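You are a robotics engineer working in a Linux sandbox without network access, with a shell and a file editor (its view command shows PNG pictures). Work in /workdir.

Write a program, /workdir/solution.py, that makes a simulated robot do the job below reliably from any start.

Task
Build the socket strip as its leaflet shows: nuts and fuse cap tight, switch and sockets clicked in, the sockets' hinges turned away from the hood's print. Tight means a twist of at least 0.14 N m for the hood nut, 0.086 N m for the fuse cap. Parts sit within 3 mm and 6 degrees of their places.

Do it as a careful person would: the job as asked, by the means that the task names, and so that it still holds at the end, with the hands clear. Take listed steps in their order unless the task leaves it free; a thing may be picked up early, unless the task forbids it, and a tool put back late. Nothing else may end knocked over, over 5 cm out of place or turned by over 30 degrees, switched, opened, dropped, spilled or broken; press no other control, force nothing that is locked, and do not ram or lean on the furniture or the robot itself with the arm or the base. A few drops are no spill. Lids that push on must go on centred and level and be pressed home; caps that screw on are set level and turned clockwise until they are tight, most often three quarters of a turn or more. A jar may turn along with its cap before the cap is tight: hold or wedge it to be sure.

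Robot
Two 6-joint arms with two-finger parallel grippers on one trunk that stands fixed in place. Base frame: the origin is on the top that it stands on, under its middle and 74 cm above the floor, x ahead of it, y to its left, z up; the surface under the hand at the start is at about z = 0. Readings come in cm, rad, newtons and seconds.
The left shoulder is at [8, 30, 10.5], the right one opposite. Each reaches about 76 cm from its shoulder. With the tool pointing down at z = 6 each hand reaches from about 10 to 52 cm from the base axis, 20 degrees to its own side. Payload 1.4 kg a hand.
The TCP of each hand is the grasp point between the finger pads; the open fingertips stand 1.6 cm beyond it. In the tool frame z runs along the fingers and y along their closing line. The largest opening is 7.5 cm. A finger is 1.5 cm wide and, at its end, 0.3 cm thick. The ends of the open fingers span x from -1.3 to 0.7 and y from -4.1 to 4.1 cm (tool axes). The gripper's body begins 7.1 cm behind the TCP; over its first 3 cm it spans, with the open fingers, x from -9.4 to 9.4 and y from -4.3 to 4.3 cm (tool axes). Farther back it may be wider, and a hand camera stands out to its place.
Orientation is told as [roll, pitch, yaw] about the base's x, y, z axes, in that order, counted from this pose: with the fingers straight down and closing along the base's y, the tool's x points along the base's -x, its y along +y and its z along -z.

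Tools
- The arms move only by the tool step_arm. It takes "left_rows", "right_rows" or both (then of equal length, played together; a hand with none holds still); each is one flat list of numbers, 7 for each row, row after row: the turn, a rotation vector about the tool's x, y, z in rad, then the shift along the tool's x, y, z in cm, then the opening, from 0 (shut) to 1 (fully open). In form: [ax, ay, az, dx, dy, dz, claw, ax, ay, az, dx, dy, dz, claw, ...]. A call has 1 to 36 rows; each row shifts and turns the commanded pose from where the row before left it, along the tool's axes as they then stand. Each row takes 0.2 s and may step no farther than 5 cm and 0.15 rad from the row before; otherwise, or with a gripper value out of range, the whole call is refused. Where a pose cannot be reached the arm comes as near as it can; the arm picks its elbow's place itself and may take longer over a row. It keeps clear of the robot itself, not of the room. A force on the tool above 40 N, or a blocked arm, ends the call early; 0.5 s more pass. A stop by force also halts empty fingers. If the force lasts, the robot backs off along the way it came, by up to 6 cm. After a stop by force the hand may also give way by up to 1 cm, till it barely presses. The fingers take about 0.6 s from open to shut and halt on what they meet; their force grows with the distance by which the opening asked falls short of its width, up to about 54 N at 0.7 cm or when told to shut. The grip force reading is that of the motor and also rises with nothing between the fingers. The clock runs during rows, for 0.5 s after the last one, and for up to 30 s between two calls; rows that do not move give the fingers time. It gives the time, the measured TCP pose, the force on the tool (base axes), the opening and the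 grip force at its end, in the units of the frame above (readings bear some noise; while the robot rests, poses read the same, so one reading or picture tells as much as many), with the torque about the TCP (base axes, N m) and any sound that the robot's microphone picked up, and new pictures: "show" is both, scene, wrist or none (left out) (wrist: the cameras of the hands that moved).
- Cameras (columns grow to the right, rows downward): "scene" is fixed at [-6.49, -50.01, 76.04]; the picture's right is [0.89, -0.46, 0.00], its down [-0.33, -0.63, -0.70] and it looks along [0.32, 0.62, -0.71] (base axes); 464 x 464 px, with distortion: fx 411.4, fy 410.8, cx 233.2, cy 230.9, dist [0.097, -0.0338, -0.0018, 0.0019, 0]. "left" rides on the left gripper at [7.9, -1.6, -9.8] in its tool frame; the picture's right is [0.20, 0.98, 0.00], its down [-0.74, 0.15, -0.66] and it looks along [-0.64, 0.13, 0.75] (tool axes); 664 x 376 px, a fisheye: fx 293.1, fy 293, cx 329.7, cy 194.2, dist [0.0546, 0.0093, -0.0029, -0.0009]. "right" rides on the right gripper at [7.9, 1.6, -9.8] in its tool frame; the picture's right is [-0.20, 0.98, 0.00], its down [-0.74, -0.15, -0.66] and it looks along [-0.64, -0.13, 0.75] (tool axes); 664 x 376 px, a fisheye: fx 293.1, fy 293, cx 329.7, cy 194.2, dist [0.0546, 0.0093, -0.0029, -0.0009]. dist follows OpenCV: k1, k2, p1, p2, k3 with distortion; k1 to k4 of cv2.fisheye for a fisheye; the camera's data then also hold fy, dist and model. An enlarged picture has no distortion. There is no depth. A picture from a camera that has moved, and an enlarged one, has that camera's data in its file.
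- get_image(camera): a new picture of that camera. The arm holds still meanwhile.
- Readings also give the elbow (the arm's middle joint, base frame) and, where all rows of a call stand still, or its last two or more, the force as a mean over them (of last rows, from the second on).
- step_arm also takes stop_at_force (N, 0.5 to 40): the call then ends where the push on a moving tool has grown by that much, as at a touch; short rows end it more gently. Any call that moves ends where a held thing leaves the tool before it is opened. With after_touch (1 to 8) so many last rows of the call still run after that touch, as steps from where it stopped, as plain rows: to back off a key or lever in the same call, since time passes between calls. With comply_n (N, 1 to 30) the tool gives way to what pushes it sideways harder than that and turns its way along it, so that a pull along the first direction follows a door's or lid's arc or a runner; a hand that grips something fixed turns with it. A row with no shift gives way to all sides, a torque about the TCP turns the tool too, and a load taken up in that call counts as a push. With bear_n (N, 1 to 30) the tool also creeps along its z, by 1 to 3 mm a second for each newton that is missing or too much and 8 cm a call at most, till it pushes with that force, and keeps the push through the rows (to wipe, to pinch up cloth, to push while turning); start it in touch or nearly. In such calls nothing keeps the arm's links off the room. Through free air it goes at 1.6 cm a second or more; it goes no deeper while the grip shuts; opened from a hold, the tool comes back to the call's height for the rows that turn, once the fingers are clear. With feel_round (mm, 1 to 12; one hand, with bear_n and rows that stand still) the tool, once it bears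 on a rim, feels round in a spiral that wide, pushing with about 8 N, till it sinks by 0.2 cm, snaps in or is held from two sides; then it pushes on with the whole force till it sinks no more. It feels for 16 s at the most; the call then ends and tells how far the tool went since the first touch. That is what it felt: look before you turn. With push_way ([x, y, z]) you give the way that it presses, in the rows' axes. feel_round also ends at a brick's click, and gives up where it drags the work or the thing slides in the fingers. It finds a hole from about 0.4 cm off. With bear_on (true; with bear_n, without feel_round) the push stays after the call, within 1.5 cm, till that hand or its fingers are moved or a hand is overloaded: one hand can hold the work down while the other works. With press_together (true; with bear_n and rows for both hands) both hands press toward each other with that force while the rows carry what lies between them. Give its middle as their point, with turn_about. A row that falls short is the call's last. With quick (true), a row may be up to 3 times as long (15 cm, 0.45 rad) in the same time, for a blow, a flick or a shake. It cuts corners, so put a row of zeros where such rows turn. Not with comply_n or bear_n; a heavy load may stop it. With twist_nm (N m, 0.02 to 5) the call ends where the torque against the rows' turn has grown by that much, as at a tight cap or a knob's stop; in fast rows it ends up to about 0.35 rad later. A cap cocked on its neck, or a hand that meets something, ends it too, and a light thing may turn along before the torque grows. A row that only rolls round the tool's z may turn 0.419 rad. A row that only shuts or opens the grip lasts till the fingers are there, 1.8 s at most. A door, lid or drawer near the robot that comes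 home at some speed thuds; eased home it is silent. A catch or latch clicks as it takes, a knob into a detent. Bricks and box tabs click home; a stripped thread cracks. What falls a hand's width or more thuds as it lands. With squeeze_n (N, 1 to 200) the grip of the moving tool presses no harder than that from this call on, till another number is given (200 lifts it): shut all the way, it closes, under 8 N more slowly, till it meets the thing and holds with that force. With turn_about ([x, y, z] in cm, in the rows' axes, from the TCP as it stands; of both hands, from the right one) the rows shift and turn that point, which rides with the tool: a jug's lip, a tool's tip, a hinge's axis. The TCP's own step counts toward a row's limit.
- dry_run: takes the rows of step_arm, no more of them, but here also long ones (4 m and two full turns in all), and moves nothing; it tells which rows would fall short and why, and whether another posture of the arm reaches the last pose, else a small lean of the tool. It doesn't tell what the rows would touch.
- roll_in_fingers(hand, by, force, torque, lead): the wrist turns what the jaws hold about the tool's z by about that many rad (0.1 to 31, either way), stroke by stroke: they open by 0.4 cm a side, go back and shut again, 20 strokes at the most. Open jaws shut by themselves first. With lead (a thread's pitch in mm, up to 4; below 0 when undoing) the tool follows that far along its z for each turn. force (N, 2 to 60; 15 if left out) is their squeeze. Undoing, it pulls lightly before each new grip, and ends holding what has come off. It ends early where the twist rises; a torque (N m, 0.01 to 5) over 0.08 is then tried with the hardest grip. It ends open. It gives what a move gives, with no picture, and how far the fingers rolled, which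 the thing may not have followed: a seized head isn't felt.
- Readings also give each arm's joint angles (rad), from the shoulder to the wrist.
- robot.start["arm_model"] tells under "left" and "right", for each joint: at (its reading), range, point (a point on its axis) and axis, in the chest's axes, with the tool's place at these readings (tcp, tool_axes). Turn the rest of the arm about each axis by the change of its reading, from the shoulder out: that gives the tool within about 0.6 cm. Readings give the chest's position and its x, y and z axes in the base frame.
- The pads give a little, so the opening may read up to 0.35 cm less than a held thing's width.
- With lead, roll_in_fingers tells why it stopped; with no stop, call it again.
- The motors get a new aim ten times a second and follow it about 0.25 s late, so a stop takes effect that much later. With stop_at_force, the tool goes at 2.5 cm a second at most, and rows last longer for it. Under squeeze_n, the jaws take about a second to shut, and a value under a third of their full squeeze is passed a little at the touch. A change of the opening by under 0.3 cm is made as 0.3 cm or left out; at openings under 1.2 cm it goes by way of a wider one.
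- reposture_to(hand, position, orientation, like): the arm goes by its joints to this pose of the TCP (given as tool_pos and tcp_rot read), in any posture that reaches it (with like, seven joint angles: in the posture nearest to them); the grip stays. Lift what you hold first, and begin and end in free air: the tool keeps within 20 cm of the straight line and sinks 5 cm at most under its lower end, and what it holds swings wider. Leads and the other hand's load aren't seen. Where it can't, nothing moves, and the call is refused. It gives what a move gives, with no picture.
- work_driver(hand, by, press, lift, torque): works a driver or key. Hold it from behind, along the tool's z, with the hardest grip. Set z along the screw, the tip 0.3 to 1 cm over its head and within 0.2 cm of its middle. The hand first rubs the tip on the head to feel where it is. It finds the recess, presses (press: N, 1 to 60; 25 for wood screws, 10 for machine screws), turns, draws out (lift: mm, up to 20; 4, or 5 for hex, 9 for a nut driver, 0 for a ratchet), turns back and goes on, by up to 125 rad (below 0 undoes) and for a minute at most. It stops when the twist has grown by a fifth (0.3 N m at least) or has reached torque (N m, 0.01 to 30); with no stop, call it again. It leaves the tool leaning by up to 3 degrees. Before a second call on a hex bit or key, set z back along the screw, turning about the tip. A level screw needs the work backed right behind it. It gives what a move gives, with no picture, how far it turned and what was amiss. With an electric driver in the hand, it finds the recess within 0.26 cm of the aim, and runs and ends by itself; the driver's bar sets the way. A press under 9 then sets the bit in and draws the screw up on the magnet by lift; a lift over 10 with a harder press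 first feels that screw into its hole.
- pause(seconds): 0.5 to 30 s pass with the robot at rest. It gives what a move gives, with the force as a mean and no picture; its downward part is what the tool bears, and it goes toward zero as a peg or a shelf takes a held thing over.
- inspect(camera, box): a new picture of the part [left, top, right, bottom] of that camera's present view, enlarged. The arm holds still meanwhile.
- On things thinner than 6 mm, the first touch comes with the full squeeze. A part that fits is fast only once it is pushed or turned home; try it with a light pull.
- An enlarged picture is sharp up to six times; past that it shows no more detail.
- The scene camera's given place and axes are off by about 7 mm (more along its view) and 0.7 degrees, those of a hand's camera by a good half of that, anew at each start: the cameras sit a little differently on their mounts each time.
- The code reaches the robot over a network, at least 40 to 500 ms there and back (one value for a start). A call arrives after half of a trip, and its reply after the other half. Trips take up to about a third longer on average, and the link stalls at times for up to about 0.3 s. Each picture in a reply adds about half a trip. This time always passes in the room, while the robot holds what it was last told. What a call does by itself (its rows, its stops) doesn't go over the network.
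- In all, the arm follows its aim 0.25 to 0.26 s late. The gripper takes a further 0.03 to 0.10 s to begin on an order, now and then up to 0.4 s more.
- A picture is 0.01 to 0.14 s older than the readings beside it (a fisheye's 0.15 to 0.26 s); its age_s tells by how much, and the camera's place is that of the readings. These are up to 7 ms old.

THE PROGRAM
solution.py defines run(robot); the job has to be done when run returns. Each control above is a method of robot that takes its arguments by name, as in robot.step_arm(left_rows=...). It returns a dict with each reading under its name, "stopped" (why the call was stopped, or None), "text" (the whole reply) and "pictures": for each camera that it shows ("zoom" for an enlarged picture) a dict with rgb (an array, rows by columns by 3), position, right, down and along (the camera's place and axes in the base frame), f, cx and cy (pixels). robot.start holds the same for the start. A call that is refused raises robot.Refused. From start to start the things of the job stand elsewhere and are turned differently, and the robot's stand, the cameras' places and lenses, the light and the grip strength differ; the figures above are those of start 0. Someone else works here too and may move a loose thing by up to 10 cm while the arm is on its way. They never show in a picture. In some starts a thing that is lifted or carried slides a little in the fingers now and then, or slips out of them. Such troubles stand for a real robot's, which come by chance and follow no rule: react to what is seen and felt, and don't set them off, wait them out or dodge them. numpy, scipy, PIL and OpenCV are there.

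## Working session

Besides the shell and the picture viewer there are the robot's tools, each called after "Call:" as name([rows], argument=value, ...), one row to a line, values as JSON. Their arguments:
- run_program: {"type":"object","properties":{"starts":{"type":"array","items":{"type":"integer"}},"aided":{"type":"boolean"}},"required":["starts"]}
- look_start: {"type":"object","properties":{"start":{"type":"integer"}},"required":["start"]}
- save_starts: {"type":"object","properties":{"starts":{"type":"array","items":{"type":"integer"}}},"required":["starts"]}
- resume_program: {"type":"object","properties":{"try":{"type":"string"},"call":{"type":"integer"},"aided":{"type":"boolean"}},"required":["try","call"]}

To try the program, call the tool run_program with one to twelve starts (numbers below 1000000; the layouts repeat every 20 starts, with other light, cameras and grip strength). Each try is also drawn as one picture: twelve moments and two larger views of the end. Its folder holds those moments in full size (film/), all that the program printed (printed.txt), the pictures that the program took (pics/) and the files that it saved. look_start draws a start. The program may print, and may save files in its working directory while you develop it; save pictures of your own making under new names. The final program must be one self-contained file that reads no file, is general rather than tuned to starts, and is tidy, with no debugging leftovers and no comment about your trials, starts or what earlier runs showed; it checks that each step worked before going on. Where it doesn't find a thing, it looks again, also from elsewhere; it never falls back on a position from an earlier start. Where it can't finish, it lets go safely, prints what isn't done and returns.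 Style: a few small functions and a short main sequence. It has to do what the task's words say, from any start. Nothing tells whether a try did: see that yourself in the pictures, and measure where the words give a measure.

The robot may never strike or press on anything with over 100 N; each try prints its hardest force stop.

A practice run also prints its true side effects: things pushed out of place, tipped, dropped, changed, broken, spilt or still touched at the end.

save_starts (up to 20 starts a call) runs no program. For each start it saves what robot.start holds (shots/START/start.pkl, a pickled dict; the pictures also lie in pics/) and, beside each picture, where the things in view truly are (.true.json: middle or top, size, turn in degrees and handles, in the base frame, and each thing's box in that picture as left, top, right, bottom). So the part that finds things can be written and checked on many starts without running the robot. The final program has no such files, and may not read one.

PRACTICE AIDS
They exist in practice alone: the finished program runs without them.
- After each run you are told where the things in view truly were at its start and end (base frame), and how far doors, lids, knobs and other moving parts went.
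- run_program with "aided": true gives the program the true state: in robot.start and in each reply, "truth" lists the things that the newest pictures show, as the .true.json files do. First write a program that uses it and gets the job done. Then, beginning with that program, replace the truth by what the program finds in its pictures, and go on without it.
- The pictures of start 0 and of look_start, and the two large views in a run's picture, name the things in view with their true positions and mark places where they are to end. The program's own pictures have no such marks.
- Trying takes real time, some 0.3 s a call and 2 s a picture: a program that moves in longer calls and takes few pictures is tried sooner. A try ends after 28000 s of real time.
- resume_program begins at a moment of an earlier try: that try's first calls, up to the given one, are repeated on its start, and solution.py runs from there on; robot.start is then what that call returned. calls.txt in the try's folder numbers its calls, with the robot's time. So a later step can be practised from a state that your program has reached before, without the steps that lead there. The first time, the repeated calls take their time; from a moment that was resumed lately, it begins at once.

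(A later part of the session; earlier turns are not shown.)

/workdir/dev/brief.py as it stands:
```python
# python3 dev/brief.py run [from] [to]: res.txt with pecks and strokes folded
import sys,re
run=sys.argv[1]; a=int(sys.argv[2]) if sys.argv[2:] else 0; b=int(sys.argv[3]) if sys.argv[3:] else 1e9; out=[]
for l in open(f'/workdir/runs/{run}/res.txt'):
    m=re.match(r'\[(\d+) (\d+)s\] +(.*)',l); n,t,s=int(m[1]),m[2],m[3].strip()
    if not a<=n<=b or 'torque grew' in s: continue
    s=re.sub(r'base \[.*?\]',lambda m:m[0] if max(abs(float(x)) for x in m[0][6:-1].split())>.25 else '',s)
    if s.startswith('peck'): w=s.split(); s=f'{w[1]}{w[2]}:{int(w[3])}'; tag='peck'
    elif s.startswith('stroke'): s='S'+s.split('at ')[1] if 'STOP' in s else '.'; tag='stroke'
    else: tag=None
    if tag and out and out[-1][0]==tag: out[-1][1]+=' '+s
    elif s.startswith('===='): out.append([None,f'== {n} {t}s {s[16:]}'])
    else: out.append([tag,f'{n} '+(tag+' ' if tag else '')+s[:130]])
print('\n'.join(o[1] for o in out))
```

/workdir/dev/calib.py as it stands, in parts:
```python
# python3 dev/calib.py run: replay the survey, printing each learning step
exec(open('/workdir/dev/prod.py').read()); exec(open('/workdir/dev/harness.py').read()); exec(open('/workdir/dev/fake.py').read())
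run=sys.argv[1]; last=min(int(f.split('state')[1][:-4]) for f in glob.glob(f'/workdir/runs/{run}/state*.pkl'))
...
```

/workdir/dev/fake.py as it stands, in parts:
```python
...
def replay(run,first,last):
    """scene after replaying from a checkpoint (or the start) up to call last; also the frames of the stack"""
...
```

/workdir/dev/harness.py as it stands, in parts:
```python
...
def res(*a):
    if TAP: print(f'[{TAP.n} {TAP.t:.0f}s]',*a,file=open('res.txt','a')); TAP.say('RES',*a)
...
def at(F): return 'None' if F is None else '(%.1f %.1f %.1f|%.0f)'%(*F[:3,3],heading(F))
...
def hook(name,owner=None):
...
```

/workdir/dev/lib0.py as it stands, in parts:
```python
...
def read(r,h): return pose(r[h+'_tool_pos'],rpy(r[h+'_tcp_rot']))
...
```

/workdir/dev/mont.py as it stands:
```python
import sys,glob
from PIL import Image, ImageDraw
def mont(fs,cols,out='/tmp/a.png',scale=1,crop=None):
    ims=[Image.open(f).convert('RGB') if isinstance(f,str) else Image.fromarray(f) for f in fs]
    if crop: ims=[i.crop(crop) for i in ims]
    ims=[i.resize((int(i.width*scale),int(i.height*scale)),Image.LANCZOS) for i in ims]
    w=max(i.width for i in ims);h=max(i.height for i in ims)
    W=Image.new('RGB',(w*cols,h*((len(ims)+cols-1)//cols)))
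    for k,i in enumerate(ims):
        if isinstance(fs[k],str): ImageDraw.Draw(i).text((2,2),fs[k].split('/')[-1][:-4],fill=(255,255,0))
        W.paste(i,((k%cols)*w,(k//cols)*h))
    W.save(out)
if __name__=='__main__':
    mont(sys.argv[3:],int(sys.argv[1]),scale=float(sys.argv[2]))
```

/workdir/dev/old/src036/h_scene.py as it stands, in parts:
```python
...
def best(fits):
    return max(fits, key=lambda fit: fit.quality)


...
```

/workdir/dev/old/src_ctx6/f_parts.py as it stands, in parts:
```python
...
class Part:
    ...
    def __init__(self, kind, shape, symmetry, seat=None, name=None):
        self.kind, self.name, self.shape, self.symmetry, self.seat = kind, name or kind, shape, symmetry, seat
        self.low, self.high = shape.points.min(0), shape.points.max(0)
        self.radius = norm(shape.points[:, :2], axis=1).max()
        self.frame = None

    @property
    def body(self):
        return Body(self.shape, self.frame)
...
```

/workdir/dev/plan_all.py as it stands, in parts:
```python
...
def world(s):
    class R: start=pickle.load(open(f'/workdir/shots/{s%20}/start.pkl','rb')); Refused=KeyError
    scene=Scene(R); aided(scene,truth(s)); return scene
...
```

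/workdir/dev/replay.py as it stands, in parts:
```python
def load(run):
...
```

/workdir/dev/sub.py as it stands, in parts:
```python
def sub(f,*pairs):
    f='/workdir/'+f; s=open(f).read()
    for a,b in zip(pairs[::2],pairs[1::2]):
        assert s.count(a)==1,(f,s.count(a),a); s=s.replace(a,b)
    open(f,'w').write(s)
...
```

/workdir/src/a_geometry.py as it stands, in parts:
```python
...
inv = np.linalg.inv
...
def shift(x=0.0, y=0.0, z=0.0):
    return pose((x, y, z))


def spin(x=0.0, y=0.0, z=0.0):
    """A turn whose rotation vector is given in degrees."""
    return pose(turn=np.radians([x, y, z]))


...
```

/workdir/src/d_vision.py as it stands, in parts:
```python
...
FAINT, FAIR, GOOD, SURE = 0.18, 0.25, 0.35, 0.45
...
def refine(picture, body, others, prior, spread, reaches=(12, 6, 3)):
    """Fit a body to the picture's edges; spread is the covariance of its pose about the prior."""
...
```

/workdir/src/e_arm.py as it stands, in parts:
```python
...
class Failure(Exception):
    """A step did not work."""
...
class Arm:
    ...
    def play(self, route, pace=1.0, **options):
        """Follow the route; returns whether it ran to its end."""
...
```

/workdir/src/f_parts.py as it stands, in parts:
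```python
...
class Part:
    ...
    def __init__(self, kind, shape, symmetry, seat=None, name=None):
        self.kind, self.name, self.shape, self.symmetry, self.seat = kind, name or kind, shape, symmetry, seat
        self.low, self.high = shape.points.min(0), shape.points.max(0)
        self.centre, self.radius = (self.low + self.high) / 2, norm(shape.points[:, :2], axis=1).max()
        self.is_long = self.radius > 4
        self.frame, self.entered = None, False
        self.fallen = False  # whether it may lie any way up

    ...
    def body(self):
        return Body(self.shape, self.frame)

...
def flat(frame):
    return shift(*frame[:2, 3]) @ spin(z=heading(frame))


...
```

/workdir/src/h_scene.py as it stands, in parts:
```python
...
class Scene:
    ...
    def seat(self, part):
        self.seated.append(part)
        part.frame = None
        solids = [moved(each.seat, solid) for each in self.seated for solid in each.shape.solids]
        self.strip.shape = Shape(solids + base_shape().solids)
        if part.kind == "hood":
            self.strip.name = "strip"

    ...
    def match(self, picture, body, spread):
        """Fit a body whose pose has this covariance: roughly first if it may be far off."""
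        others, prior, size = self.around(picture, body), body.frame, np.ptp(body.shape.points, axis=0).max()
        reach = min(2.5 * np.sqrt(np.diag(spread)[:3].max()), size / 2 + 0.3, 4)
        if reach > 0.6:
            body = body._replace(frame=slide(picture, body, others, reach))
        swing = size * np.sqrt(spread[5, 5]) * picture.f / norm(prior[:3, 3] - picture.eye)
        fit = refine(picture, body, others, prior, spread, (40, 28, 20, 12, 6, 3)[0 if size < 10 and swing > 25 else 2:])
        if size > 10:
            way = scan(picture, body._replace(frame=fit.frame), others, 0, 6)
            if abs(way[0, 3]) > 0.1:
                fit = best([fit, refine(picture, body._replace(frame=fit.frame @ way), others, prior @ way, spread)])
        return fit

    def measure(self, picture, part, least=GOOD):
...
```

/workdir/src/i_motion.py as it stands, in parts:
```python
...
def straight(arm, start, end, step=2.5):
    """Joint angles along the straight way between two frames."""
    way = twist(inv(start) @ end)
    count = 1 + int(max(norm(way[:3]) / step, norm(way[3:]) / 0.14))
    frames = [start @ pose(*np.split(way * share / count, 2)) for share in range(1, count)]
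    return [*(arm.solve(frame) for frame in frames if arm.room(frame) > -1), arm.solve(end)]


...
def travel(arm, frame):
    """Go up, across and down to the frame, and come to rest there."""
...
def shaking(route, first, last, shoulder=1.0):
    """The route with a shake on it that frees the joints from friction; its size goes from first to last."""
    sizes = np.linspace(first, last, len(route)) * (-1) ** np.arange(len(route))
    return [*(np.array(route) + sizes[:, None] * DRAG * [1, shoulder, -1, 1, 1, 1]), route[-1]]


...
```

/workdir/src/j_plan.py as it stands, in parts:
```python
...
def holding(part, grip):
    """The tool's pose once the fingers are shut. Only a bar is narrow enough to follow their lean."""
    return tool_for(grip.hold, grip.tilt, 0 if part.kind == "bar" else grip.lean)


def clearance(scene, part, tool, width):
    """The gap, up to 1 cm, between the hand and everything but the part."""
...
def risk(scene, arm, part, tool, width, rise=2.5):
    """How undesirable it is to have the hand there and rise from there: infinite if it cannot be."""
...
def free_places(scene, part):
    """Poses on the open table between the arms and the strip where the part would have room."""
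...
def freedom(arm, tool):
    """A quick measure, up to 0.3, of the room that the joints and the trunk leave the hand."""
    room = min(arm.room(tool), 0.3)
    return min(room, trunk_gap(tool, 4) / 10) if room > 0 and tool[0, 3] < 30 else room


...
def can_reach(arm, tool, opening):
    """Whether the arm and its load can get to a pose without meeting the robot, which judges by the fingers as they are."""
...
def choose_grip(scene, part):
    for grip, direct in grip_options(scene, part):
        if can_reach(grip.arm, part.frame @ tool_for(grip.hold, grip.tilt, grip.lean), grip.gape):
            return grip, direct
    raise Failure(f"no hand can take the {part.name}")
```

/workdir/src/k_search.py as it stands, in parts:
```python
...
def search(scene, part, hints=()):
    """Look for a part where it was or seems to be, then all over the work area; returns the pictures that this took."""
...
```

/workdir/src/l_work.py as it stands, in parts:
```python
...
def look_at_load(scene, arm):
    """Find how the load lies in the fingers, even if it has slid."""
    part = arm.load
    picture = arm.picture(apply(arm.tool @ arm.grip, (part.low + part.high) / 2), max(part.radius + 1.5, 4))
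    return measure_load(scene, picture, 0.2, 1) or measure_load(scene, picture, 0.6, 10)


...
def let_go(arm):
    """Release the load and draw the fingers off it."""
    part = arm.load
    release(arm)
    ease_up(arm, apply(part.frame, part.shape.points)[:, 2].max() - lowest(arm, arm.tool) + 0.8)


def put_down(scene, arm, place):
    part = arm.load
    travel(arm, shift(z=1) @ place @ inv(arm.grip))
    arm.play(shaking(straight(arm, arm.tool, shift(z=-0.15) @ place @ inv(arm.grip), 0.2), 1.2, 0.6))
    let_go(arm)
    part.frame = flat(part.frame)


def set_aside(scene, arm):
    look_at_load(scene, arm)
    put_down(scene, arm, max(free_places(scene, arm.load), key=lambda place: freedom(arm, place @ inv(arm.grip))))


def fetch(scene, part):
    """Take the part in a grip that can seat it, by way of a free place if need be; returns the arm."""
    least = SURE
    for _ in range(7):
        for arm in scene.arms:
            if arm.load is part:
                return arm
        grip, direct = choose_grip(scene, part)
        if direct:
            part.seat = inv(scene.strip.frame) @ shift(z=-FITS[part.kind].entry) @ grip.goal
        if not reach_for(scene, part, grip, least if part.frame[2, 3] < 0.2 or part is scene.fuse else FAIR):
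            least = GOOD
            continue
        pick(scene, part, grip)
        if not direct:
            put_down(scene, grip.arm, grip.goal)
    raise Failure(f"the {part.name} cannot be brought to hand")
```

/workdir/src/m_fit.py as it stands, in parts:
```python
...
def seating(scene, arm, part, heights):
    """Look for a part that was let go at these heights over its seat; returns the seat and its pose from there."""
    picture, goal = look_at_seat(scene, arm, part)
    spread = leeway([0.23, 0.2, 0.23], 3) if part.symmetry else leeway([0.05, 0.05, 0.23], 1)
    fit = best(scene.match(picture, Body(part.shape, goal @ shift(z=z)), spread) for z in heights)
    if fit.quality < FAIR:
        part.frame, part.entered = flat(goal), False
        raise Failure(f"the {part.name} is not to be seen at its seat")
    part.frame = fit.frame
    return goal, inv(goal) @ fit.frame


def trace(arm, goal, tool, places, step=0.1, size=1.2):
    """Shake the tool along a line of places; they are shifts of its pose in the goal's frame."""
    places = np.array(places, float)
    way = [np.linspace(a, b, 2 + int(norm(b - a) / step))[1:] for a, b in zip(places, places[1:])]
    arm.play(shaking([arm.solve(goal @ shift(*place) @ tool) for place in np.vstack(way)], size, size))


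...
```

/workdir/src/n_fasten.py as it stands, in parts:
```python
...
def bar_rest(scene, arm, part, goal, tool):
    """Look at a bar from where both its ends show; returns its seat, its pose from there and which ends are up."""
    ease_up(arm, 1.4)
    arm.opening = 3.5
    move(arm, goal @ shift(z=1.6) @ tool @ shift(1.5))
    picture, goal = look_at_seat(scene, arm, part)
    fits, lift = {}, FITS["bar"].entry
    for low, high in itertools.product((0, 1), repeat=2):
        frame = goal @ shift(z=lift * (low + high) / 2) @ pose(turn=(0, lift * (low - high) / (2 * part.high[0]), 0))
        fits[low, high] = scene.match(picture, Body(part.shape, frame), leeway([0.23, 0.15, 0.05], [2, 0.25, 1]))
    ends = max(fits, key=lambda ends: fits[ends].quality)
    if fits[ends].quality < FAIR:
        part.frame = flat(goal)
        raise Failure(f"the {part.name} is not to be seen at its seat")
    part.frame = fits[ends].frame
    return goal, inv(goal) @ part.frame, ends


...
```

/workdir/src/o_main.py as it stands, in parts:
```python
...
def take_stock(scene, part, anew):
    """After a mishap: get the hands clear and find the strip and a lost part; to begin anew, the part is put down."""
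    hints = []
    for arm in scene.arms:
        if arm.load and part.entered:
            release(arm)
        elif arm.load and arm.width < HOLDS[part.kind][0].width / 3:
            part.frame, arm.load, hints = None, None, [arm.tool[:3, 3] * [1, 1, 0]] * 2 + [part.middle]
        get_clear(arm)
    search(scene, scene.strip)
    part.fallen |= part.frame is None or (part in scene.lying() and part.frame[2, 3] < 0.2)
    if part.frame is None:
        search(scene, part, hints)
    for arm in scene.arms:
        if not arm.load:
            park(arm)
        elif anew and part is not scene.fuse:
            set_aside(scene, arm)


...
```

```bash
cd /workdir && grep -h -B1 -A1 ELSEWHERE runs/049_start3{48,50,52,56}/res.txt | grep -v -- "--" | cut -c1-140; sed -n 70,140p src/c_shapes.py; grep -h "END" runs/049_start*/res.txt | tr '\n' ' '
```

```text
[162 326s] place gland (15.0 27.3 0.0|107)
[162 326s]    ELSEWHERE gland (15.0 27.3 0.0|108) -> (15.0 27.3 0.0|107)
[169 342s] pick gland (14.9 27.2 0.0|107) left cost 20.9 yaw 180 tilt 0 lean 8 to (21.0 26.2 0.0|-120)
[246 482s] place hood (40.5 31.4 0.0|-94)
[246 482s]    ELSEWHERE hood (47.8 30.5 0.0|-90) -> (40.5 31.4 0.0|-94)
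[249 487s] pick hood (40.5 31.3 0.0|-94) left cost 0.9 yaw 180 tilt 0 lean 0 to (32.6 30.0 2.2|-89)
[411 957s] place holder (52.3 28.4 0.0|78)
[411 957s]    ELSEWHERE fuse (51.9 28.7 0.4|78) -> (52.3 28.4 0.4|78)
[414 960s] pick fuse (52.3 28.5 0.4|78) left cost 4.0 yaw 180 tilt 0 lean 0 to (31.0 20.0 5.0|62)
[219 433s] place nut (53.8 19.4 0.0|1)
[219 433s]    ELSEWHERE nut (54.1 19.0 0.0|-1) -> (53.8 19.4 0.0|1)
[222 443s] SEARCH nut
[226 449s] place nut (53.7 19.4 0.0|1)
[226 449s]    ELSEWHERE nut (53.8 19.4 0.0|1) -> (53.7 19.4 0.0|1)
[229 459s] SEARCH nut
[233 465s] place nut (53.6 19.4 0.0|-1)
[233 465s]    ELSEWHERE nut (53.7 19.4 0.0|1) -> (53.6 19.4 0.0|-1)
[237 476s] pick nut (53.8 19.3 0.0|-1) left cost 18.5 yaw 0 tilt 30 lean 0 to (43.0 18.5 0.0|-90)
[353 780s] place nut (53.5 28.2 0.0|3)
[353 780s]    ELSEWHERE nut (53.8 28.0 0.0|-1) -> (53.5 28.2 0.0|3)
[356 790s] SEARCH nut
[360 796s] place nut (53.4 28.2 0.0|-3)
[360 796s]    ELSEWHERE nut (53.5 28.2 0.0|3) -> (53.4 28.2 0.0|-3)
[364 806s] pick nut (53.8 28.2 0.0|-1) left cost 11.3 yaw 0 tilt 40 lean 0 to (43.0 28.5 0.0|-60)
[590 1437s] place socket (26.1 -17.8 0.0|-70)
[590 1437s]    ELSEWHERE socket (21.0 -12.3 0.0|-60) -> (26.1 -17.8 0.0|-70)
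[594 1449s] pick socket (26.2 -17.9 0.0|-70) right cost 0.6 yaw 90 tilt 0 lean 0 to (23.0 -14.4 0.0|-60)
[669 1608s] ==== CHECKPOINT socket
[674 1619s]    ELSEWHERE socket (21.8 6.6 0.0|74) -> (22.0 7.0 0.0|-106)
[678 1644s] pick socket (22.2 6.7 0.0|-106) left cost 0.9 yaw 90 tilt 0 lean 0 to (30.2 1.7 3.1|-89)
def fuse_shape(side=NICKEL, top=DARK):
    """Its metal ends mirror what is round them."""
    pieces = [(0.305, (0.62, 2.58), GLASS), (0.318, (0, 0.62), NICKEL), (0.318, (2.58, 3.19), side), (0.318, (3.19, 3.2), top)]
    return Shape([disc(*piece, sides=16) for piece in pieces])


def holder_shape():
    return Shape([box(both(1.78), both(1.78), (0, 1.38), WOOD)])


def switch_shape():
    rocker = [Solid(np.array([(x, y, z) for x in both(0.895) for y, z in ((0, 2), (end, 2), (0, 2.42), (end, top))]), RED)
              for end, top in ((-1.2, 2.43), (1.2, 2.66))]
    return Shape([box(both(0.975), both(1.39), (0, 1.78), BLACK), box(both(1.25), both(1.65), (1.78, 2), BLACK), *rocker])


def socket_shape():
    """The lid's hinge is on the +y side."""
    corners = [disc(0.49, (2.33, 2.65), NAVY, (x, y), 12).points for x in both(2.01) for y in both(2.01)]
    return Shape([Solid(np.vstack(corners), NAVY), disc(1.79, (1, 2.33), BLACK),
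                  lathe([(2.175, 2.65), (2.175, 3.6), (1.85, 3.73)], NAVY, sides=36),
                  box(both(0.79), (2.03, 2.63), (3.27, 3.63), NAVY), box(both(0.81), (-2.68, -1.9), (3.28, 3.43), NAVY),
                  *(box((0.89 * side, 1.11 * side), (2, 2.62), (2.65, 3.57), NAVY) for side in (-1, 1)),
                  *(hole(disc(0.2, (2.33, 2.65), NAVY, (x, y), 10)) for x in both(1.9) for y in both(1.9))])


def board(x, ys, z):
    """A leaflet that leans back by 30 degrees from its lower edge."""
    return Solid(np.array([(x + dx, y, z + dz) for y in ys for dx, dz in ((0, 0), (17.3, 0), (17.3, 30))]), WHITE)


def workplace_shapes():
    """The leaflet on its foot, the middle of whose front is the origin, and what stands to the left and right."""
    solids = [box((0, 20), both(21.6), (0, 2.8), WOOD), board(-0.5, both(21), 2.8),
              board(-11.3, (36.8, 80), 0), box((-38.5, -24.5), (36, 49.5), (0, 4), YELLOW),
              box((-35, -7), (-60, -35), (0, 2.5), GREY), box((0, 20), (-80, -44), (0, 9), WOOD)]
    return [Shape([solid]) for solid in solids]


def mount_shapes():
    """The robot's pole and the plates under its arms."""
    return [Shape([disc(4.9, (0, 8), DARK, sides=12), disc(2.5, (8, 50), DARK, sides=8)]),
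            *(Shape([box((2.4, 9.4), (y - 10, y + 10), (0, 0.4), DARK)]) for y in both(30))]


# The space round the pole and the arms' feet that the robot keeps its hands out of.
TRUNK = Shape([disc(2.1, (0, 60), DARK, sides=12), disc(6, (0, 7), DARK, sides=16),
               *(disc(7, (0, 14.8), DARK, (6, y), 16) for y in both(30)),
               *(box((2.1, 10.3), (y - 11.3, y + 11.3), (0, 7.2), DARK) for y in both(30))])

FINGERTIP = 1.6
FINGER = [(FINGERTIP, 0.5, -0.45, 0, 0.33), (-0.825, 0.44, -2.68, 0.055, 0.76), (-5, 0.65, -6.65, 0.39, 2.24)]


@functools.lru_cache(None)
def finger_shape(width):
    """Both fingers in the tool's frame; FINGER lists cuts as z, front x, back x, inner y and outer y."""
    return Shape([Solid(np.array([(x, side * (width / 2 + y), z) for z, front, back, inner, outer in cuts
                                  for x, y in ((front, inner), (front, outer), (back, inner), (back, inner + 0.25))]), DARK)
                  for side in (-1, 1) for cuts in (FINGER[:2], FINGER[1:])])


@functools.lru_cache(None)
def hand_shape(width):
    """The fingers with the gripper's body and camera."""
    fingers = finger_shape(width).solids
    roots = [solid.points[solid.points[:, 2] < -4] for solid in fingers]
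    neck = Solid(np.vstack([*roots, box((-9.4, 1), both(4.3), [-7.1], DARK).points]), DARK)
    return Shape([*fingers, neck, box((-9.4, 10.5), both(4.3), (-12, -7.1), DARK)])
[656 1623s] END cpu 127 [688 1870s] END cpu 128 [659 1595s] END cpu 127 [760 2400s] END cpu 80 [652 1519s] END cpu 125 [729 1655s] END cpu 168 [703 1732s] END cpu 143 [675 1496s] END cpu 121 [663 1570s] END cpu 117 [707 1725s] END cpu 152 [603 1673s] END cpu 106 [748 1726s] END cpu 131 
```

```bash
cd /workdir && sed -n '/^\[21[2-9]\]/,/^\[238\]/p;/^\[34[6-9]\]/,/^\[365\]/p' runs/049_start352/trace.txt | grep -E "fit nut|spot nut|RES" | cut -c1-130; python3 dev/brief.py 049_start348 150 200 | cut -c1-200
```

```text
[212] RES   rim h-5 roll +0.6
[212] RES   hood down True
[212] RES ==== CHECKPOINT nut
[215]   fit nut q=0.30 n=181 d=[-1.34 -0.14  0.36] [-3.2 -0.2 -3.3]
[215]   spot nut q=0.16 n=179 (52.7 18.9 0.4|17)
[215] RES SEARCH nut
[219]   fit nut q=0.62 n=160 d=[ 0.33  0.18 -0.25] [1.2 2.3 0.4]
[219]   spot nut q=0.62 n=160 (53.6 19.4 -0.2|0)
[219] RES place nut (53.8 19.4 0.0|1)
[219] RES    ELSEWHERE nut (54.1 19.0 0.0|-1) -> (53.8 19.4 0.0|1)
[222]   fit nut q=0.14 n=183 d=[-1.2  -0.42  0.15] [-0.8  1.4 -0.8]
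[222]   spot nut q=0.24 n=189 (52.6 18.9 0.2|1)
[222] RES SEARCH nut
[226]   fit nut q=0.50 n=156 d=[ 0.29  0.12 -0.39] [0.6 0.6 0.3]
[226]   spot nut q=0.50 n=156 (53.6 19.4 -0.4|0)
[226] RES place nut (53.7 19.4 0.0|1)
[226] RES    ELSEWHERE nut (53.8 19.4 0.0|1) -> (53.7 19.4 0.0|1)
[229]   fit nut q=0.26 n=181 d=[-1.17 -0.39 -0.14] [-2.6  0.9  4.1]
[229]   spot nut q=0.26 n=187 (52.5 18.9 -0.1|-18)
[229] RES SEARCH nut
[233]   fit nut q=0.51 n=147 d=[ 0.22  0.11 -0.65] [ 0.6  0.5 -0.6]
[233]   spot nut q=0.51 n=147 (53.5 19.4 -0.7|-1)
[233] RES place nut (53.6 19.4 0.0|-1)
[233] RES    ELSEWHERE nut (53.7 19.4 0.0|1) -> (53.6 19.4 0.0|-1)
[236]   fit nut q=0.56 n=178 d=[ 0.1  -0.16 -0.94] [0.7 1.4 1. ]
[236]   spot nut q=0.54 n=179 (53.6 19.2 -0.9|-1)
[236]   fit nut q=0.56 n=178 d=[ 0.1  -0.16 -0.94] [0.7 1.4 1. ]
[236]   fit nut q=0.51 n=176 d=[ 0.27 -0.15 -1.03] [0.1 0.3 0.3]
[237]   fit nut q=0.56 n=175 d=[ 0.4   0.05 -0.24] [ 0.4  0.2 -1.6]
[237]   spot nut q=0.56 n=179 (54.0 19.3 -0.2|-1)
[237]   fit nut q=0.56 n=175 d=[ 0.4   0.05 -0.24] [ 0.4  0.2 -1.6]
[237]   fit nut q=0.57 n=177 d=[ 0.38  0.04 -0.23] [ 0.1  0.1 -0.8]
[237] RES pick nut (53.8 19.3 0.0|-1) left cost 18.5 yaw 0 tilt 30 lean 0 to (43.0 18.5 0.0|-90)
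[346] RES ==== CHECKPOINT nut
[349]   fit nut q=0.30 n=162 d=[ 0.32  0.46 -0.61] [-0.5  1.5  1.6]
[349]   spot nut q=0.34 n=167 (53.9 28.5 -0.5|-3)
[349] RES SEARCH nut
[353]   fit nut q=0.66 n=148 d=[ 0.21 -0.17 -0.34] [-1.7 -0.6  2.1]
[353]   spot nut q=0.66 n=148 (53.6 28.1 -0.3|2)
[353] RES place nut (53.5 28.2 0.0|3)
[353] RES    ELSEWHERE nut (53.8 28.0 0.0|-1) -> (53.5 28.2 0.0|3)
[356]   fit nut q=0.34 n=162 d=[ 0.46  0.28 -0.73] [-0.5  2.2 -2.4]
[356]   spot nut q=0.37 n=167 (53.8 28.5 -0.7|-3)
[356] RES SEARCH nut
[360]   fit nut q=0.68 n=147 d=[ 0.44  0.01 -0.5 ] [-1.4 -1.5 -3.2]
[360]   spot nut q=0.68 n=147 (53.5 28.1 -0.5|-3)
[360] RES place nut (53.4 28.2 0.0|-3)
[360] RES    ELSEWHERE nut (53.5 28.2 0.0|3) -> (53.4 28.2 0.0|-3)
[363]   fit nut q=0.40 n=162 d=[ 0.38  0.19 -0.95] [-0.1  0.2  2.5]
[363]   spot nut q=0.44 n=161 (53.8 28.4 -0.9|3)
[363]   fit nut q=0.40 n=162 d=[ 0.38  0.19 -0.95] [-0.1  0.2  2.5]
[363]   fit nut q=0.41 n=162 d=[ 0.35  0.19 -0.94] [ 0.   0.1 -0.5]
[364]   fit nut q=0.39 n=163 d=[ 0.45  0.07 -0.19] [ 0.1 -1.   3.2]
[364]   spot nut q=0.40 n=159 (54.1 28.3 -0.2|2)
[364]   fit nut q=0.39 n=163 d=[ 0.45  0.07 -0.19] [ 0.1 -1.   3.2]
[364]   fit nut q=0.38 n=160 d=[ 0.41  0.06 -0.17] [ 0.1 -0.2  2.9]
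[364] RES pick nut (53.8 28.2 0.0|-1) left cost 11.3 yaw 0 tilt 40 lean 0 to (43.0 28.5 0.0|-60)
155 SEARCH gland
162 place gland (15.0 27.3 0.0|107)
162 ELSEWHERE gland (15.0 27.3 0.0|108) -> (15.0 27.3 0.0|107)
169 pick gland (14.9 27.2 0.0|107) left cost 20.9 yaw 180 tilt 0 lean 8 to (21.0 26.2 0.0|-120)
170 ! left hand out of reach, approached as far as the arm can: row 2 (row 2: the arm would meet the robot's body; short by 0.5 cm and
173 ! left hand out of reach, approached as far as the arm can: row 2 (row 2: the arm would meet the robot's body; short by 0.3 cm and
176 ! left hand out of reach, approached as far as the arm can: row 1 (row 1: the arm would meet the robot's body; short by 0.5 cm and
184 grip off (-2 -7 -40|-0.1 +1.1 -0.9) w 2.6
192 pick gland (21.0 26.3 0.0|-120) left cost 0.7 yaw 180 tilt 0 lean 0 to (32.6 45.2 2.1|-89)
198 grip off (-5 -1 -0|-0.8 +0.4 -0.1) w 2.63
200 sight (+26 -8 +266|+0.1 -0.8 +0.5)  w 2.63
```

```bash
cd /workdir && export OMP_NUM_THREADS=1 && cat dev/plan_all.py dev/mock.py | cut -c1-220; python3 - <<'E'
import glob,re
# force and height at put-downs: the 2nd step after a relay pick's "grip off"
v=[]
for f in sorted(glob.glob('/workdir/runs/04[789]_start*/trace.txt')):
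    L=open(f).read().split('\n')
    for i,l in enumerate(L):
        m=re.search(r'RES pick (\D+) \(.* to \(\S+ \S+ (\S+)\|',l)
        if m and float(m[2])<0.05:
            j=next((k for k in range(i,min(i+40,len(L))) if 'grip off' in L[k]),None)
            if j:
                s=[x for x in L[j:j+8] if 'step_arm' in x][:2]
                if len(s)==2: v.append((float(re.search(r'F \[\S+ \S+ (\S+)\]',s[1])[1]),m[1],f[14:26]))
print(len(v),sorted(v)[-8:])
E
```

```text
exec(open('/workdir/dev/prod.py').read()); exec(open('/workdir/dev/harness.py').read())
def world(s):
    class R: start=pickle.load(open(f'/workdir/shots/{s%20}/start.pkl','rb')); Refused=KeyError
    scene=Scene(R); aided(scene,truth(s)); return scene
can_reach=lambda arm,tool,gape: bool(way_to(arm,tool))
def plan(s,verbose=False):
    scene=world(s); out=[]; t0=time.process_time()
    if s>=20:
        g=np.random.default_rng(s)
        for p in scene.parts:
            if p.frame is not None and p is not scene.fuse: p.frame=shift(*g.normal(0,.8 if p is scene.strip else .35,2))@p.frame@spin(z=g.normal(0,2))
        scene.fuse.frame=scene.holder.frame@shift(z=.4) if scene.holder.frame is not None else None
        for a in scene.arms: a.error[:6]=g.normal(0,1,6)*[.01,.02,.025,.06,.03,.04]; a.error[3]=a.error[3] if s<1000 else -.13 if s<2000 else .13; a.error[6:]=-a.chain.motion(a.read)[1][:3]@a.error[:6]
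    for part in scene.kit:
        if part.frame is None: out.append(part.kind+'?'); scene.seat(part); continue
        txt=part.kind[:3]+':'
        for k in range(3):
            try: g,direct=choose_grip(scene,part)
            except Failure as e: txt+='NONE(%s)'%e; break
            if direct: txt+=g.arm.hand[0].upper()+'%.0f'%g.cost+('t%d'%g.tilt if g.tilt else ''); break
            txt+='%s%d,%d/%.0f>'%(g.arm.hand[0],g.tilt,g.lean,g.cost); part.frame=g.goal
        out.append(txt); scene.seat(part)
    return f'{s} '+' '.join(out)+' cpu%.0f'%(time.process_time()-t0)
if __name__=='__main__':
    from multiprocessing import Pool
    for l in Pool(2).imap(plan,[int(a) for a in sys.argv[1:]] or range(20)): print(l,flush=True)
# logic-only dry run: perfect kinematics, no contact, perfect fits
exec(open('/workdir/dev/prod.py').read()); exec(open('/workdir/dev/harness.py').read())
class Mock:
    class Refused(Exception): pass
    def __init__(s,n):
        s.start=pickle.load(open(f'/workdir/shots/{n}/start.pkl','rb')); s.r={k:v for k,v in s.start.items() if k!='pictures'}; s.t=0; s.n=dict(step=0,inspect=0,dry=0)
        s.ch={h:Chain(s.start,h) for h in('left','right')}; s.cmd={}; s.q={}
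        for h in s.ch: s.q[h]=np.array(s.r[h+'_joint angles'])[JOINTS]; s.cmd[h]=s.ch[h].tool(s.q[h])
        s.r.update(stopped=None,text='',pictures={}); s.width=1; s.twist=0
    def step_arm(s,**k):
        h='left' if 'left_rows' in k else 'right'; rows=np.reshape(k[h+'_rows'],(-1,7)); assert 1<=len(rows)<=36 and np.isfinite(rows).all()
        s.twist+='twist_nm' in k; stop='twist_nm' in k and s.twist%10 in(9,0)
        for r in rows[:3 if stop else None]:
            assert norm(r[:3])<=.15 and norm(r[3:6])<=5 and 0<=r[6]<=1,r
            s.cmd[h]=s.cmd[h]@pose(r[3:6],r[:3])
        q=s.ch[h].polish(s.cmd[h],s.ch[h].solve(s.cmd[h])); F=s.cmd[h]; s.t+=.2*len(rows)+.8; s.n['step']+=1
        j=np.zeros(7); j[JOINTS]=q; s.r.update({h+'_joint angles':j,h+'_tool_pos':F[:3,3],h+'_tcp_rot':Rotation.from_matrix((F@DOWN)[:3,:3]).as_euler('xyz'),h+'_gripper_width':rows[-1,6]*7.5 or s.width,'t':s.t})
        return dict(s.r,stopped='twist' if stop else None)
    def reposture_to(s,**k): return dict(s.r)
    def dry_run(s,**k):
        rows=np.reshape(list(k.values())[0],(-1,7)); assert len(rows)<=36,len(rows); s.n['dry']+=1; return dict(text='ok')
    def inspect(s,camera,box):
        assert 0<=box[0]<box[2]<=664 and 0<=box[1]<box[3]<=376,box; s.n['inspect']+=1
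        return dict(text='',pictures=dict(zoom=dict(rgb=np.full((664,664,3),120,np.uint8),f=500.,cx=332.,cy=332.)))
if __name__=='__main__':
    n=int(sys.argv[1]); os.makedirs('/tmp/rp',exist_ok=True); os.chdir('/tmp/rp'); open('res.txt','w'); M=Mock(n); scene=Scene(Tap(M,0,True)); aided(scene,truth(n))
    Scene.match=lambda self,picture,body,spread: Fit(body.frame,.85,100,inv(spread)*4)
    @hook('grasp')
    def _(f,arm,tool,width,sq): M.width=width; return f(arm,tool,width,sq)
    @hook('hood_is_down')
    def _(f,*a): f(*a); return True
    @hook('press')
    def _(f,arm,*a): f(arm,*a); arm.snaps+=1
    [A.reset_aim() for A in scene.arms]
    for A in scene.arms: park(A)
    for p in scene.spots[::-1]+[None]: res('view',p,[(x.arm.hand,x.eye.round(),x.tool[:3,3].round(),x.tool[:3,2].round(1)) for x in view(scene,[p] if p else scene.strip.ends(scene.strip.frame))])
    for part in scene.kit:
        if part.frame is not None: mount(scene,part)
    withdraw(scene); print(M.t,M.n)
127 [(3.7, 'socket', '047_start318'), (4.1, 'socket', '048_start320'), (4.4, 'gland', '048_start328'), (4.5, 'socket', '048_start327'), (4.5, 'socket', '049_start350'), (4.6, 'socket', '049_start352'), (5.2, 'brown bar', '049_start354'), (18.8, 'nut', '049_start349')]
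```

```bash
cd /workdir && export OMP_NUM_THREADS=1 && python3 - <<'E'
exec(open('/workdir/dev/sub.py').read())
sub('src/h_scene.py','''            if abs(way[0, 3]) > 0.1:
                fit = best([fit, refine(picture, body._replace(frame=fit.frame @ way), others, prior @ way, spread)])
''','''            if abs(way[0, 3]) > 0.1:
                rival = refine(picture, body._replace(frame=fit.frame @ way), others, prior @ way, spread)
                fit = rival if rival.quality > fit.quality + 0.02 * abs(way[0, 3]) else fit
''')
sub('src/f_parts.py','''        self.frame, self.entered = None, False
''','''        self.frame = None
        self.held_to_fit = False  # whether it was last taken in a grip that can seat it
        self.entered, self.missed = False, False  # whether it has been left in its seat, and has not been seen there
''')
sub('src/l_work.py','''def put_down(scene, arm, place):
    part = arm.load
    travel(arm, shift(z=1) @ place @ inv(arm.grip))
    arm.play(shaking(straight(arm, arm.tool, shift(z=-0.15) @ place @ inv(arm.grip), 0.2), 1.2, 0.6))
    let_go(arm)
    part.frame = flat(part.frame)


def set_aside(scene, arm):
    look_at_load(scene, arm)
    put_down(scene, arm, max(free_places(scene, arm.load), key=lambda place: freedom(arm, place @ inv(arm.grip))))
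''','''def put_down(scene, arm, wish=None):
    """Put the load on a free place of the table."""
    part, place = arm.load, choose_place(scene, arm, wish)
    travel(arm, shift(z=1) @ place @ inv(arm.grip))
    arm.play(shaking(straight(arm, arm.tool, shift(z=-0.15) @ place @ inv(arm.grip), 0.2), 1.2, 0.6))
    if (arm.tool @ arm.grip - place)[2, 3] > 0.8:
        arm.snags.append(arm.read)
        raise Failure(f"the {part.name} does not get down to the table")
    let_go(arm)
    part.frame = flat(part.frame)


def set_aside(scene, arm):
    look_at_load(scene, arm)
    put_down(scene, arm)
''','''        grip, direct = choose_grip(scene, part)
        if direct:
''','''        grip, part.held_to_fit = choose_grip(scene, part)
        if part.held_to_fit:
''','''        if not direct:
            put_down''','''        if not part.held_to_fit:
            put_down''')
sub('src/j_plan.py','''    raise Failure(f"no hand can take the {part.name}")
''','''    raise Failure(f"no hand can take the {part.name}")


def choose_place(scene, arm, wish):
    """A free place for the load: the wished one, unless the hand has no room there as it has come to hold the load."""
    part, held = arm.load, inv(arm.grip)
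    places = sorted(free_places(scene, part), key=lambda place: -freedom(arm, place @ held))[:30]
    options = [(risk(scene, arm, part, place @ held, arm.width + 0.3) - 8 * (place is wish), place)
               for place in [wish, *places] if place is not None]
    for cost, place in sorted(options, key=lambda option: option[0])[:12]:
        if cost < np.inf and can_reach(arm, shift(z=1) @ place @ held, arm.opening):
            return place
    raise Failure(f"there is no room to put the {part.name} down")
''')
sub('src/m_fit.py','''    if fit.quality < FAIR:
        part.frame, part.entered = flat(goal), False
        raise''','''    if fit.quality < FAIR:
        if part.missed or not part.entered:
            part.frame, part.entered = None, False
        part.missed = True
        raise''')
sub('src/n_fasten.py','''        part.frame = flat(goal)
        raise Failure(f"the {part.name} is not to be seen at its seat")''','''        part.frame = None
        raise Failure(f"the {part.name} is not to be seen at its seat")''')
sub('src/o_main.py','''    """After a mishap: get the hands clear and find the strip and a lost part; to begin anew, the part is put down."""
    hints = []
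''','''    """After a mishap: get the hands clear and find the strip and a lost part; to begin anew, the part is put down."""
    hints = [(scene.strip.frame @ part.seat)[:3, 3]]
''','''        elif anew and part is not scene.fuse:''','''        elif (anew or not part.held_to_fit) and part is not scene.fuse:''')
E
cat > /tmp/t3.py <<'E'
exec(open('/workdir/dev/plan_all.py').read().split("def plan")[0])
def plan(s):
    scene=world(s); out=[]
    g=np.random.default_rng(s)
    for p in scene.parts:
        if p.frame is not None and p is not scene.fuse: p.frame=shift(*g.normal(0,.8 if p is scene.strip else .35,2))@p.frame@spin(z=g.normal(0,2))
    for part in scene.kit:
        if part.frame is not None and part is not scene.fuse:
          for k in range(3):
            try: gr,direct=choose_grip(scene,part)
            except Failure as e: out.append('NONE'); break
            if direct: break
            A=gr.arm; A.load,A.grip=part,inv(holding(part,gr)); A.reply=dict(A.reply); A.reply[A.hand+'_gripper_width']=gr.hold.width-.05; t0=time.process_time()
            c=risk(scene,A,part,gr.goal@inv(A.grip),A.width+.3); pl=choose_place(scene,A,gr.goal)
            out.append('%s %.1f%s'%(part.kind[:3],c,'' if pl is gr.goal else ' OTHER')); A.load=None; part.frame=gr.goal; T=time.process_time()-t0
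        scene.seat(part)
    return f'{s} '+', '.join(out)+' cpu %.1f'%T
from multiprocessing import Pool
for l in Pool(2).imap(plan,range(20,40)): print(l,flush=True)
E
timeout 500 python3 /tmp/t3.py 2>&1 | tail -22
```

```text
20 bar 0.3, nut 0.4, soc 0.3 cpu 0.3
21 bar 0.3, cap 0.2, soc 0.3, soc 0.3 cpu 0.3
22 nut 0.2, soc 0.3, soc 0.3 cpu 0.3
23 gla 0.3, cap 0.3, soc 0.2 cpu 0.3
24 gla 0.2, blo 0.2, nut 0.5, cap 0.2, swi 0.3, soc 0.3, soc 0.4 cpu 0.3
25 swi 0.3, soc 0.2 cpu 0.3
26 blo 0.3, soc 0.3, soc 0.3 cpu 0.3
27 bar 0.3, cap 0.3, swi 0.3, soc 0.3, soc 0.2 cpu 0.3
28 gla 0.7, swi 0.3, soc 0.3 cpu 0.3
29 blo 0.2, nut 0.8, swi 0.3, soc 0.3 cpu 0.3
30 bar 0.4, nut 0.3, soc 0.3, soc 0.3 cpu 0.3
31 bar 0.3, nut 0.2, swi 0.2, soc 0.3, soc 0.3 cpu 0.3
32 gla 0.3, nut 0.4, nut 0.3, soc 0.3, soc 0.3, soc 0.3 cpu 0.3
33 nut 0.8, nut 0.2, soc 0.3, soc 0.4 cpu 0.3
34 bar 0.3, nut 0.4, soc 0.3, soc 0.3, soc 0.3 cpu 0.3
35 bar 0.3, soc 0.4, soc 0.4 cpu 0.3
36 blo 0.2, cap 0.3, soc 0.3 cpu 0.3
37 soc 0.3, soc 0.3 cpu 0.4
38 bar 0.3, nut 0.3, swi 0.7, soc 0.3, soc 0.3 cpu 0.3
39 bar 0.3, gla 0.2, nut 0.6, soc 0.3 cpu 0.3
```

```bash
cd /workdir && export OMP_NUM_THREADS=1 && sed -i 's/- 8 \* (place is wish)/- 2 * (place is wish)/' src/j_plan.py && cat > /tmp/t4.py <<'E'
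exec(open('/workdir/dev/prod.py').read()); exec(open('/workdir/dev/harness.py').read()); exec(open('/workdir/dev/fake.py').read())
@hook('choose_place')
def _(f,scene,arm,wish):
    print('wish risk',risk(scene,arm,arm.load,wish@inv(arm.grip),arm.width+.3),clearance(scene,arm.load,wish@inv(arm.grip),arm.width+.3))
    global can_reach; can_reach=lambda *a:True; p=f(scene,arm,wish); print(at(p),at(wish)); raise Done
replay('049_start349',313,330)
E
python3 /tmp/t4.py; python3 - <<'E'
import glob,re,collections,numpy as np
pk=collections.defaultdict(list); sq=collections.defaultdict(list)
for f in sorted(glob.glob('/workdir/runs/04[89]_start*/trace.txt')):
    cur=None;n=0;last=None;qs=[]
    for l in open(f):
        m=re.search(r'CHECKPOINT (.*)',l)
        if m or 'END cpu' in l:
            if cur: pk[cur].append(n)
            cur=m and m[1].split()[-1]; n=0
        if 'RES     peck' in l: n+=1
        m=re.match(r'\[(\d+)\]   fit (strip|base) q=(\S+)',l)
        if m and cur:
            if m[1]==last: sq[cur][-1]=(max(sq[cur][-1][0],float(m[3])),f[23:26])
            else: sq[cur].append((float(m[3]),f[23:26]))
            last=m[1]
for k,v in pk.items(): print(k,'pecks',sorted(v)[len(v)//2],sorted(v)[-6:],'| strip q median',np.median([q for q,_ in sq[k]]),'low',[f'{q}@{r}' for q,r in sorted(sq[k])[:6]])
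E
```

```text
wish risk inf -0.7155635037194947
(17.0 12.5 0.0|30) (19.0 16.5 0.0|-140)
bar pecks 0 [0, 0, 0, 0, 0, 0] | strip q median 0.68 low ['0.37@343', '0.45@349', '0.47@325', '0.51@354', '0.52@349', '0.53@356']
gland pecks 3 [4, 5, 5, 10, 12, 12] | strip q median 0.66 low ['0.46@355', '0.49@358', '0.53@358', '0.54@324', '0.55@354', '0.56@322']
block pecks 1 [1, 1, 1, 1, 1, 2] | strip q median 0.635 low ['0.51@349', '0.54@349', '0.55@349', '0.56@343', '0.56@353', '0.56@358']
hood pecks 6 [9, 9, 11, 12, 32, 34] | strip q median 0.69 low ['0.61@358', '0.63@348', '0.63@357', '0.66@322', '0.66@343', '0.67@328']
nut pecks 3 [4, 4, 4, 6, 6, 7] | strip q median 0.57 low ['0.28@355', '0.28@356', '0.3@349', '0.32@355', '0.32@355', '0.33@353']
fuse pecks 4 [7, 8, 10, 10, 11, 11] | strip q median 0.585 low ['0.35@356', '0.37@348', '0.4@356', '0.42@339', '0.42@339', '0.42@353']
cap pecks 5 [9, 10, 11, 14, 17, 39] | strip q median 0.56 low ['0.34@356', '0.35@356', '0.37@355', '0.37@355', '0.37@356', '0.39@348']
switch pecks 1 [2, 2, 2, 2, 2, 2] | strip q median 0.67 low ['0.57@322', '0.57@357', '0.58@327', '0.58@328', '0.58@331', '0.59@353']
socket pecks 4 [11, 11, 11, 12, 16, 27] | strip q median 0.35 low ['0.21@348', '0.23@339', '0.24@339', '0.25@339', '0.26@321', '0.26@321']
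```

```bash
cd /workdir && python3 - <<'E'
import glob,re,collections,numpy as np
v=collections.defaultdict(list)
for f in sorted(glob.glob('/workdir/runs/04[4789]_start*/res.txt')):
    cur=None;prev=None
    for l in open(f):
        m=re.search(r'CHECKPOINT (.*)',l)
        if m: cur=m[1].split()[-1]; first=True
        m=re.search(r'(sight|seating) \((\S+) (\S+) (\S+)\|',l)
        if m:
            o=np.array([int(m[i]) for i in(2,3,4)])
            if m[1]=='seating' and first:
                first=False; v[cur+' seating'].append((int(np.hypot(*o[:2])),int(o[2]),f[23:26])); v[cur+' sight'].append((int(np.hypot(*prev[:2])),int(prev[2]),f[23:26]))
            prev=o
for k,x in v.items(): print(k,len(x),'median',sorted(x)[len(x)//2][0],'z',np.percentile([a[1] for a in x],[0,5,50,95,100]).round(),sorted(x)[-5:])
E
grep -h "press" runs/04[4789]_start*/res.txt | awk '{print $4}' | sort | uniq -c; for r in runs/04[89]_start*; do python3 dev/brief.py $(basename $r) | sed -n '/== .* socket/,$p' | awk -v r=$r '/peck/{n+=NF-2; s=s"\n"$0} /touch/{s=s"\n"$0} /^==|END/{if(n>11) print r, s; n=0; s=""}' ; done | cut -c1-150
```

```text
gland seating 46 median 5 z [-7. -6. -1.  6. 64.] [(8, -1, '352'), (8, 0, '343'), (9, -2, '317'), (10, -4, '303'), (33, 64, '310')]
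gland sight 46 median 8 z [ 68.  76.  90. 100. 145.] [(11, 86, '303'), (11, 90, '321'), (12, 92, '317'), (12, 97, '259'), (21, 145, '310')]
block seating 44 median 5 z [-20. -17.  -7.   4.   6.] [(9, -13, '355'), (10, -20, '349'), (10, 4, '259'), (11, -17, '302'), (13, -18, '357')]
block sight 44 median 9 z [-23. -19. -11.   4.  11.] [(13, -14, '356'), (15, -23, '349'), (16, -19, '302'), (16, -15, '322'), (21, -22, '357')]
nut seating 80 median 7 z [-41.  27.  36.  45.  50.] [(11, 32, '317'), (11, 33, '343'), (11, 34, '349'), (11, 35, '355'), (12, -41, '349')]
nut sight 80 median 15 z [16. 19. 31. 69. 84.] [(24, 22, '355'), (24, 53, '349'), (25, 32, '240'), (27, 57, '249'), (28, 36, '303')]
fuse seating 39 median 3 z [ 0.  7. 15. 28. 29.] [(5, 26, '259'), (5, 28, '354'), (5, 29, '245'), (6, 17, '352'), (6, 27, '241')]
fuse sight 39 median 8 z [ 83.  90. 127. 148. 214.] [(13, 145, '321'), (15, 97, '328'), (15, 116, '350'), (18, 148, '348'), (27, 214, '303')]
cap seating 39 median 5 z [24. 31. 37. 42. 64.] [(6, 38, '316'), (7, 33, '327'), (7, 34, '252'), (7, 36, '318'), (8, 31, '317')]
cap sight 39 median 6 z [28. 30. 34. 44. 54.] [(10, 31, '354'), (10, 32, '251'), (10, 32, '316'), (10, 34, '247'), (14, 54, '358')]
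switch seating 39 median 7 z [-2. -0.  4.  7.  9.] [(15, 0, '348'), (16, 1, '321'), (17, 1, '313'), (17, 3, '253'), (18, -2, '249')]
switch sight 39 median 11 z [29. 38. 80. 90. 90.] [(15, 88, '322'), (16, 39, '317'), (16, 83, '302'), (16, 90, '241'), (18, 84, '251')]
socket seating 114 median 3 z [ 3.  6. 10. 14. 62.] [(8, 5, '358'), (8, 15, '350'), (11, 7, '325'), (35, 48, '348'), (41, 62, '259')]
socket sight 114 median 5 z [ 4.  7. 11. 28. 80.] [(9, 8, '352'), (9, 15, '354'), (9, 31, '322'), (10, 31, '325'), (42, 80, '245')]
    153 37
runs/048_start331 
668 peck -6+1:134
669 touch (-4 +1 +133|+0.1 +0.3 -0.2)
670 peck +7-1:133 -9+17:135 -0-9:132 -6+10:129 -14+7:135 -1-6:133
676 touch (-0 -2 +133|-0.0 +0.9 +0.3)
677 peck -7+4:132 -5-1:129 +1+4:132 -13+15:135 +4-6:135 -4+17:131
683 touch (-9 +15 +133|+0.4 +0.8 +0.2)
684 peck -9+3:133 +7+2:56 -0+7:12
runs/049_start350 
543 peck +19+20:137
544 touch (+11 +27 +133|+1.4 -0.4 +0.3)
545 peck +16+8:133 -6+0:137 -4-12:137 -1-9:136 +0+17:131 -0+5:136
551 touch (-3 +9 +133|+1.0 -0.3 +0.2)
552 peck +4+15:131 -7+3:134 +3+7:128 -1-14:135 +11-7:135 +12+17:131
558 touch (+19 +14 +133|+0.7 -0.6 -0.2)
559 peck +11+6:134 +8+7:131 +8+9:134 -8-14:136 +4+15:134 -14-2:137
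565 touch (-15 +12 +133|+0.6 -0.8 -0.2)
566 peck +3+16:127 +7+14:126 -8-14:135 +14+9:131 -7-2:135 -4-31:136
572 touch (+3 -24 +133|+1.0 -0.2 +0.3)
573 peck +1+4:59 +8-2:3
runs/049_start358 
687 peck +6+9:127
688 touch (+3 +12 +133|+0.4 -0.3 -0.2)
689 peck +8+11:134 -5+3:139 -9-7:136 +2+9:132 -6-4:139 +11+3:136
695 touch (+9 +12 +133|+0.9 -0.5 +0.3)
696 peck +8+9:134 -2-5:132 +5-3:132 -7-3:56 -9+3:9
```

```bash
cd /workdir && export OMP_NUM_THREADS=1 && python3 dev/mock.py 4 2>&1 | tail -3 && cat > /tmp/t5.py <<'E'
exec(open('/workdir/dev/prod.py').read()); exec(open('/workdir/dev/harness.py').read()); exec(open('/workdir/dev/fake.py').read())
try: replay('049_start348',625,650)
except AssertionError as e: print('diverged',e)
print(''.join(open('res.txt').readlines()[-4:]))
E
python3 /tmp/t5.py; head -c 600 runs/049_start343/calls.txt
```

```text
1387.3999999999994 {'step': 504, 'inspect': 102, 'dry': 39}
socket: the socket is not to be seen at its seat
diverged (648, 'dry_run', 'step_arm')
[639 1538s]   sight (-9 -36 +52|-1.6 -0.3 -0.0) base [ 0.2 -0.1] w 4.31
[643 1545s] FAILURE the socket is not to be seen at its seat
[643 1545s] SEARCH strip
[646 1551s] place strip (33.0 29.6 0.0|-84)

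1 1.0 s reposture_to
2 3.9 s step_arm
3 4.2 s inspect
4 5.5 s reposture_to
5 8.5 s step_arm
6 8.8 s inspect
7 9.3 s dry_run
8 13.5 s step_arm
9 13.8 s inspect
10 14.9 s dry_run
11 22.9 s step_arm
12 24.7 s step_arm
13 25.0 s inspect
14 26.1 s dry_run
15 31.5 s step_arm
16 31.8 s inspect
17 36.1 s step_arm
18 36.4 s dry_run
19 40.0 s step_arm
20 40.2 s inspect
21 40.7 s dry_run
22 43.5 s step_arm
23 43.8 s inspect
24 44.2 s dry_run
25 46.6 s step_arm
26 46.9 s inspect
27 50.9 s step_arm
28 51.2 s dry_run
29 56.0 s step_arm
30 56.2 s inspect
31 56.8 s dry_run
32 59.3 s step_arm
33 59.6 s inspect
```

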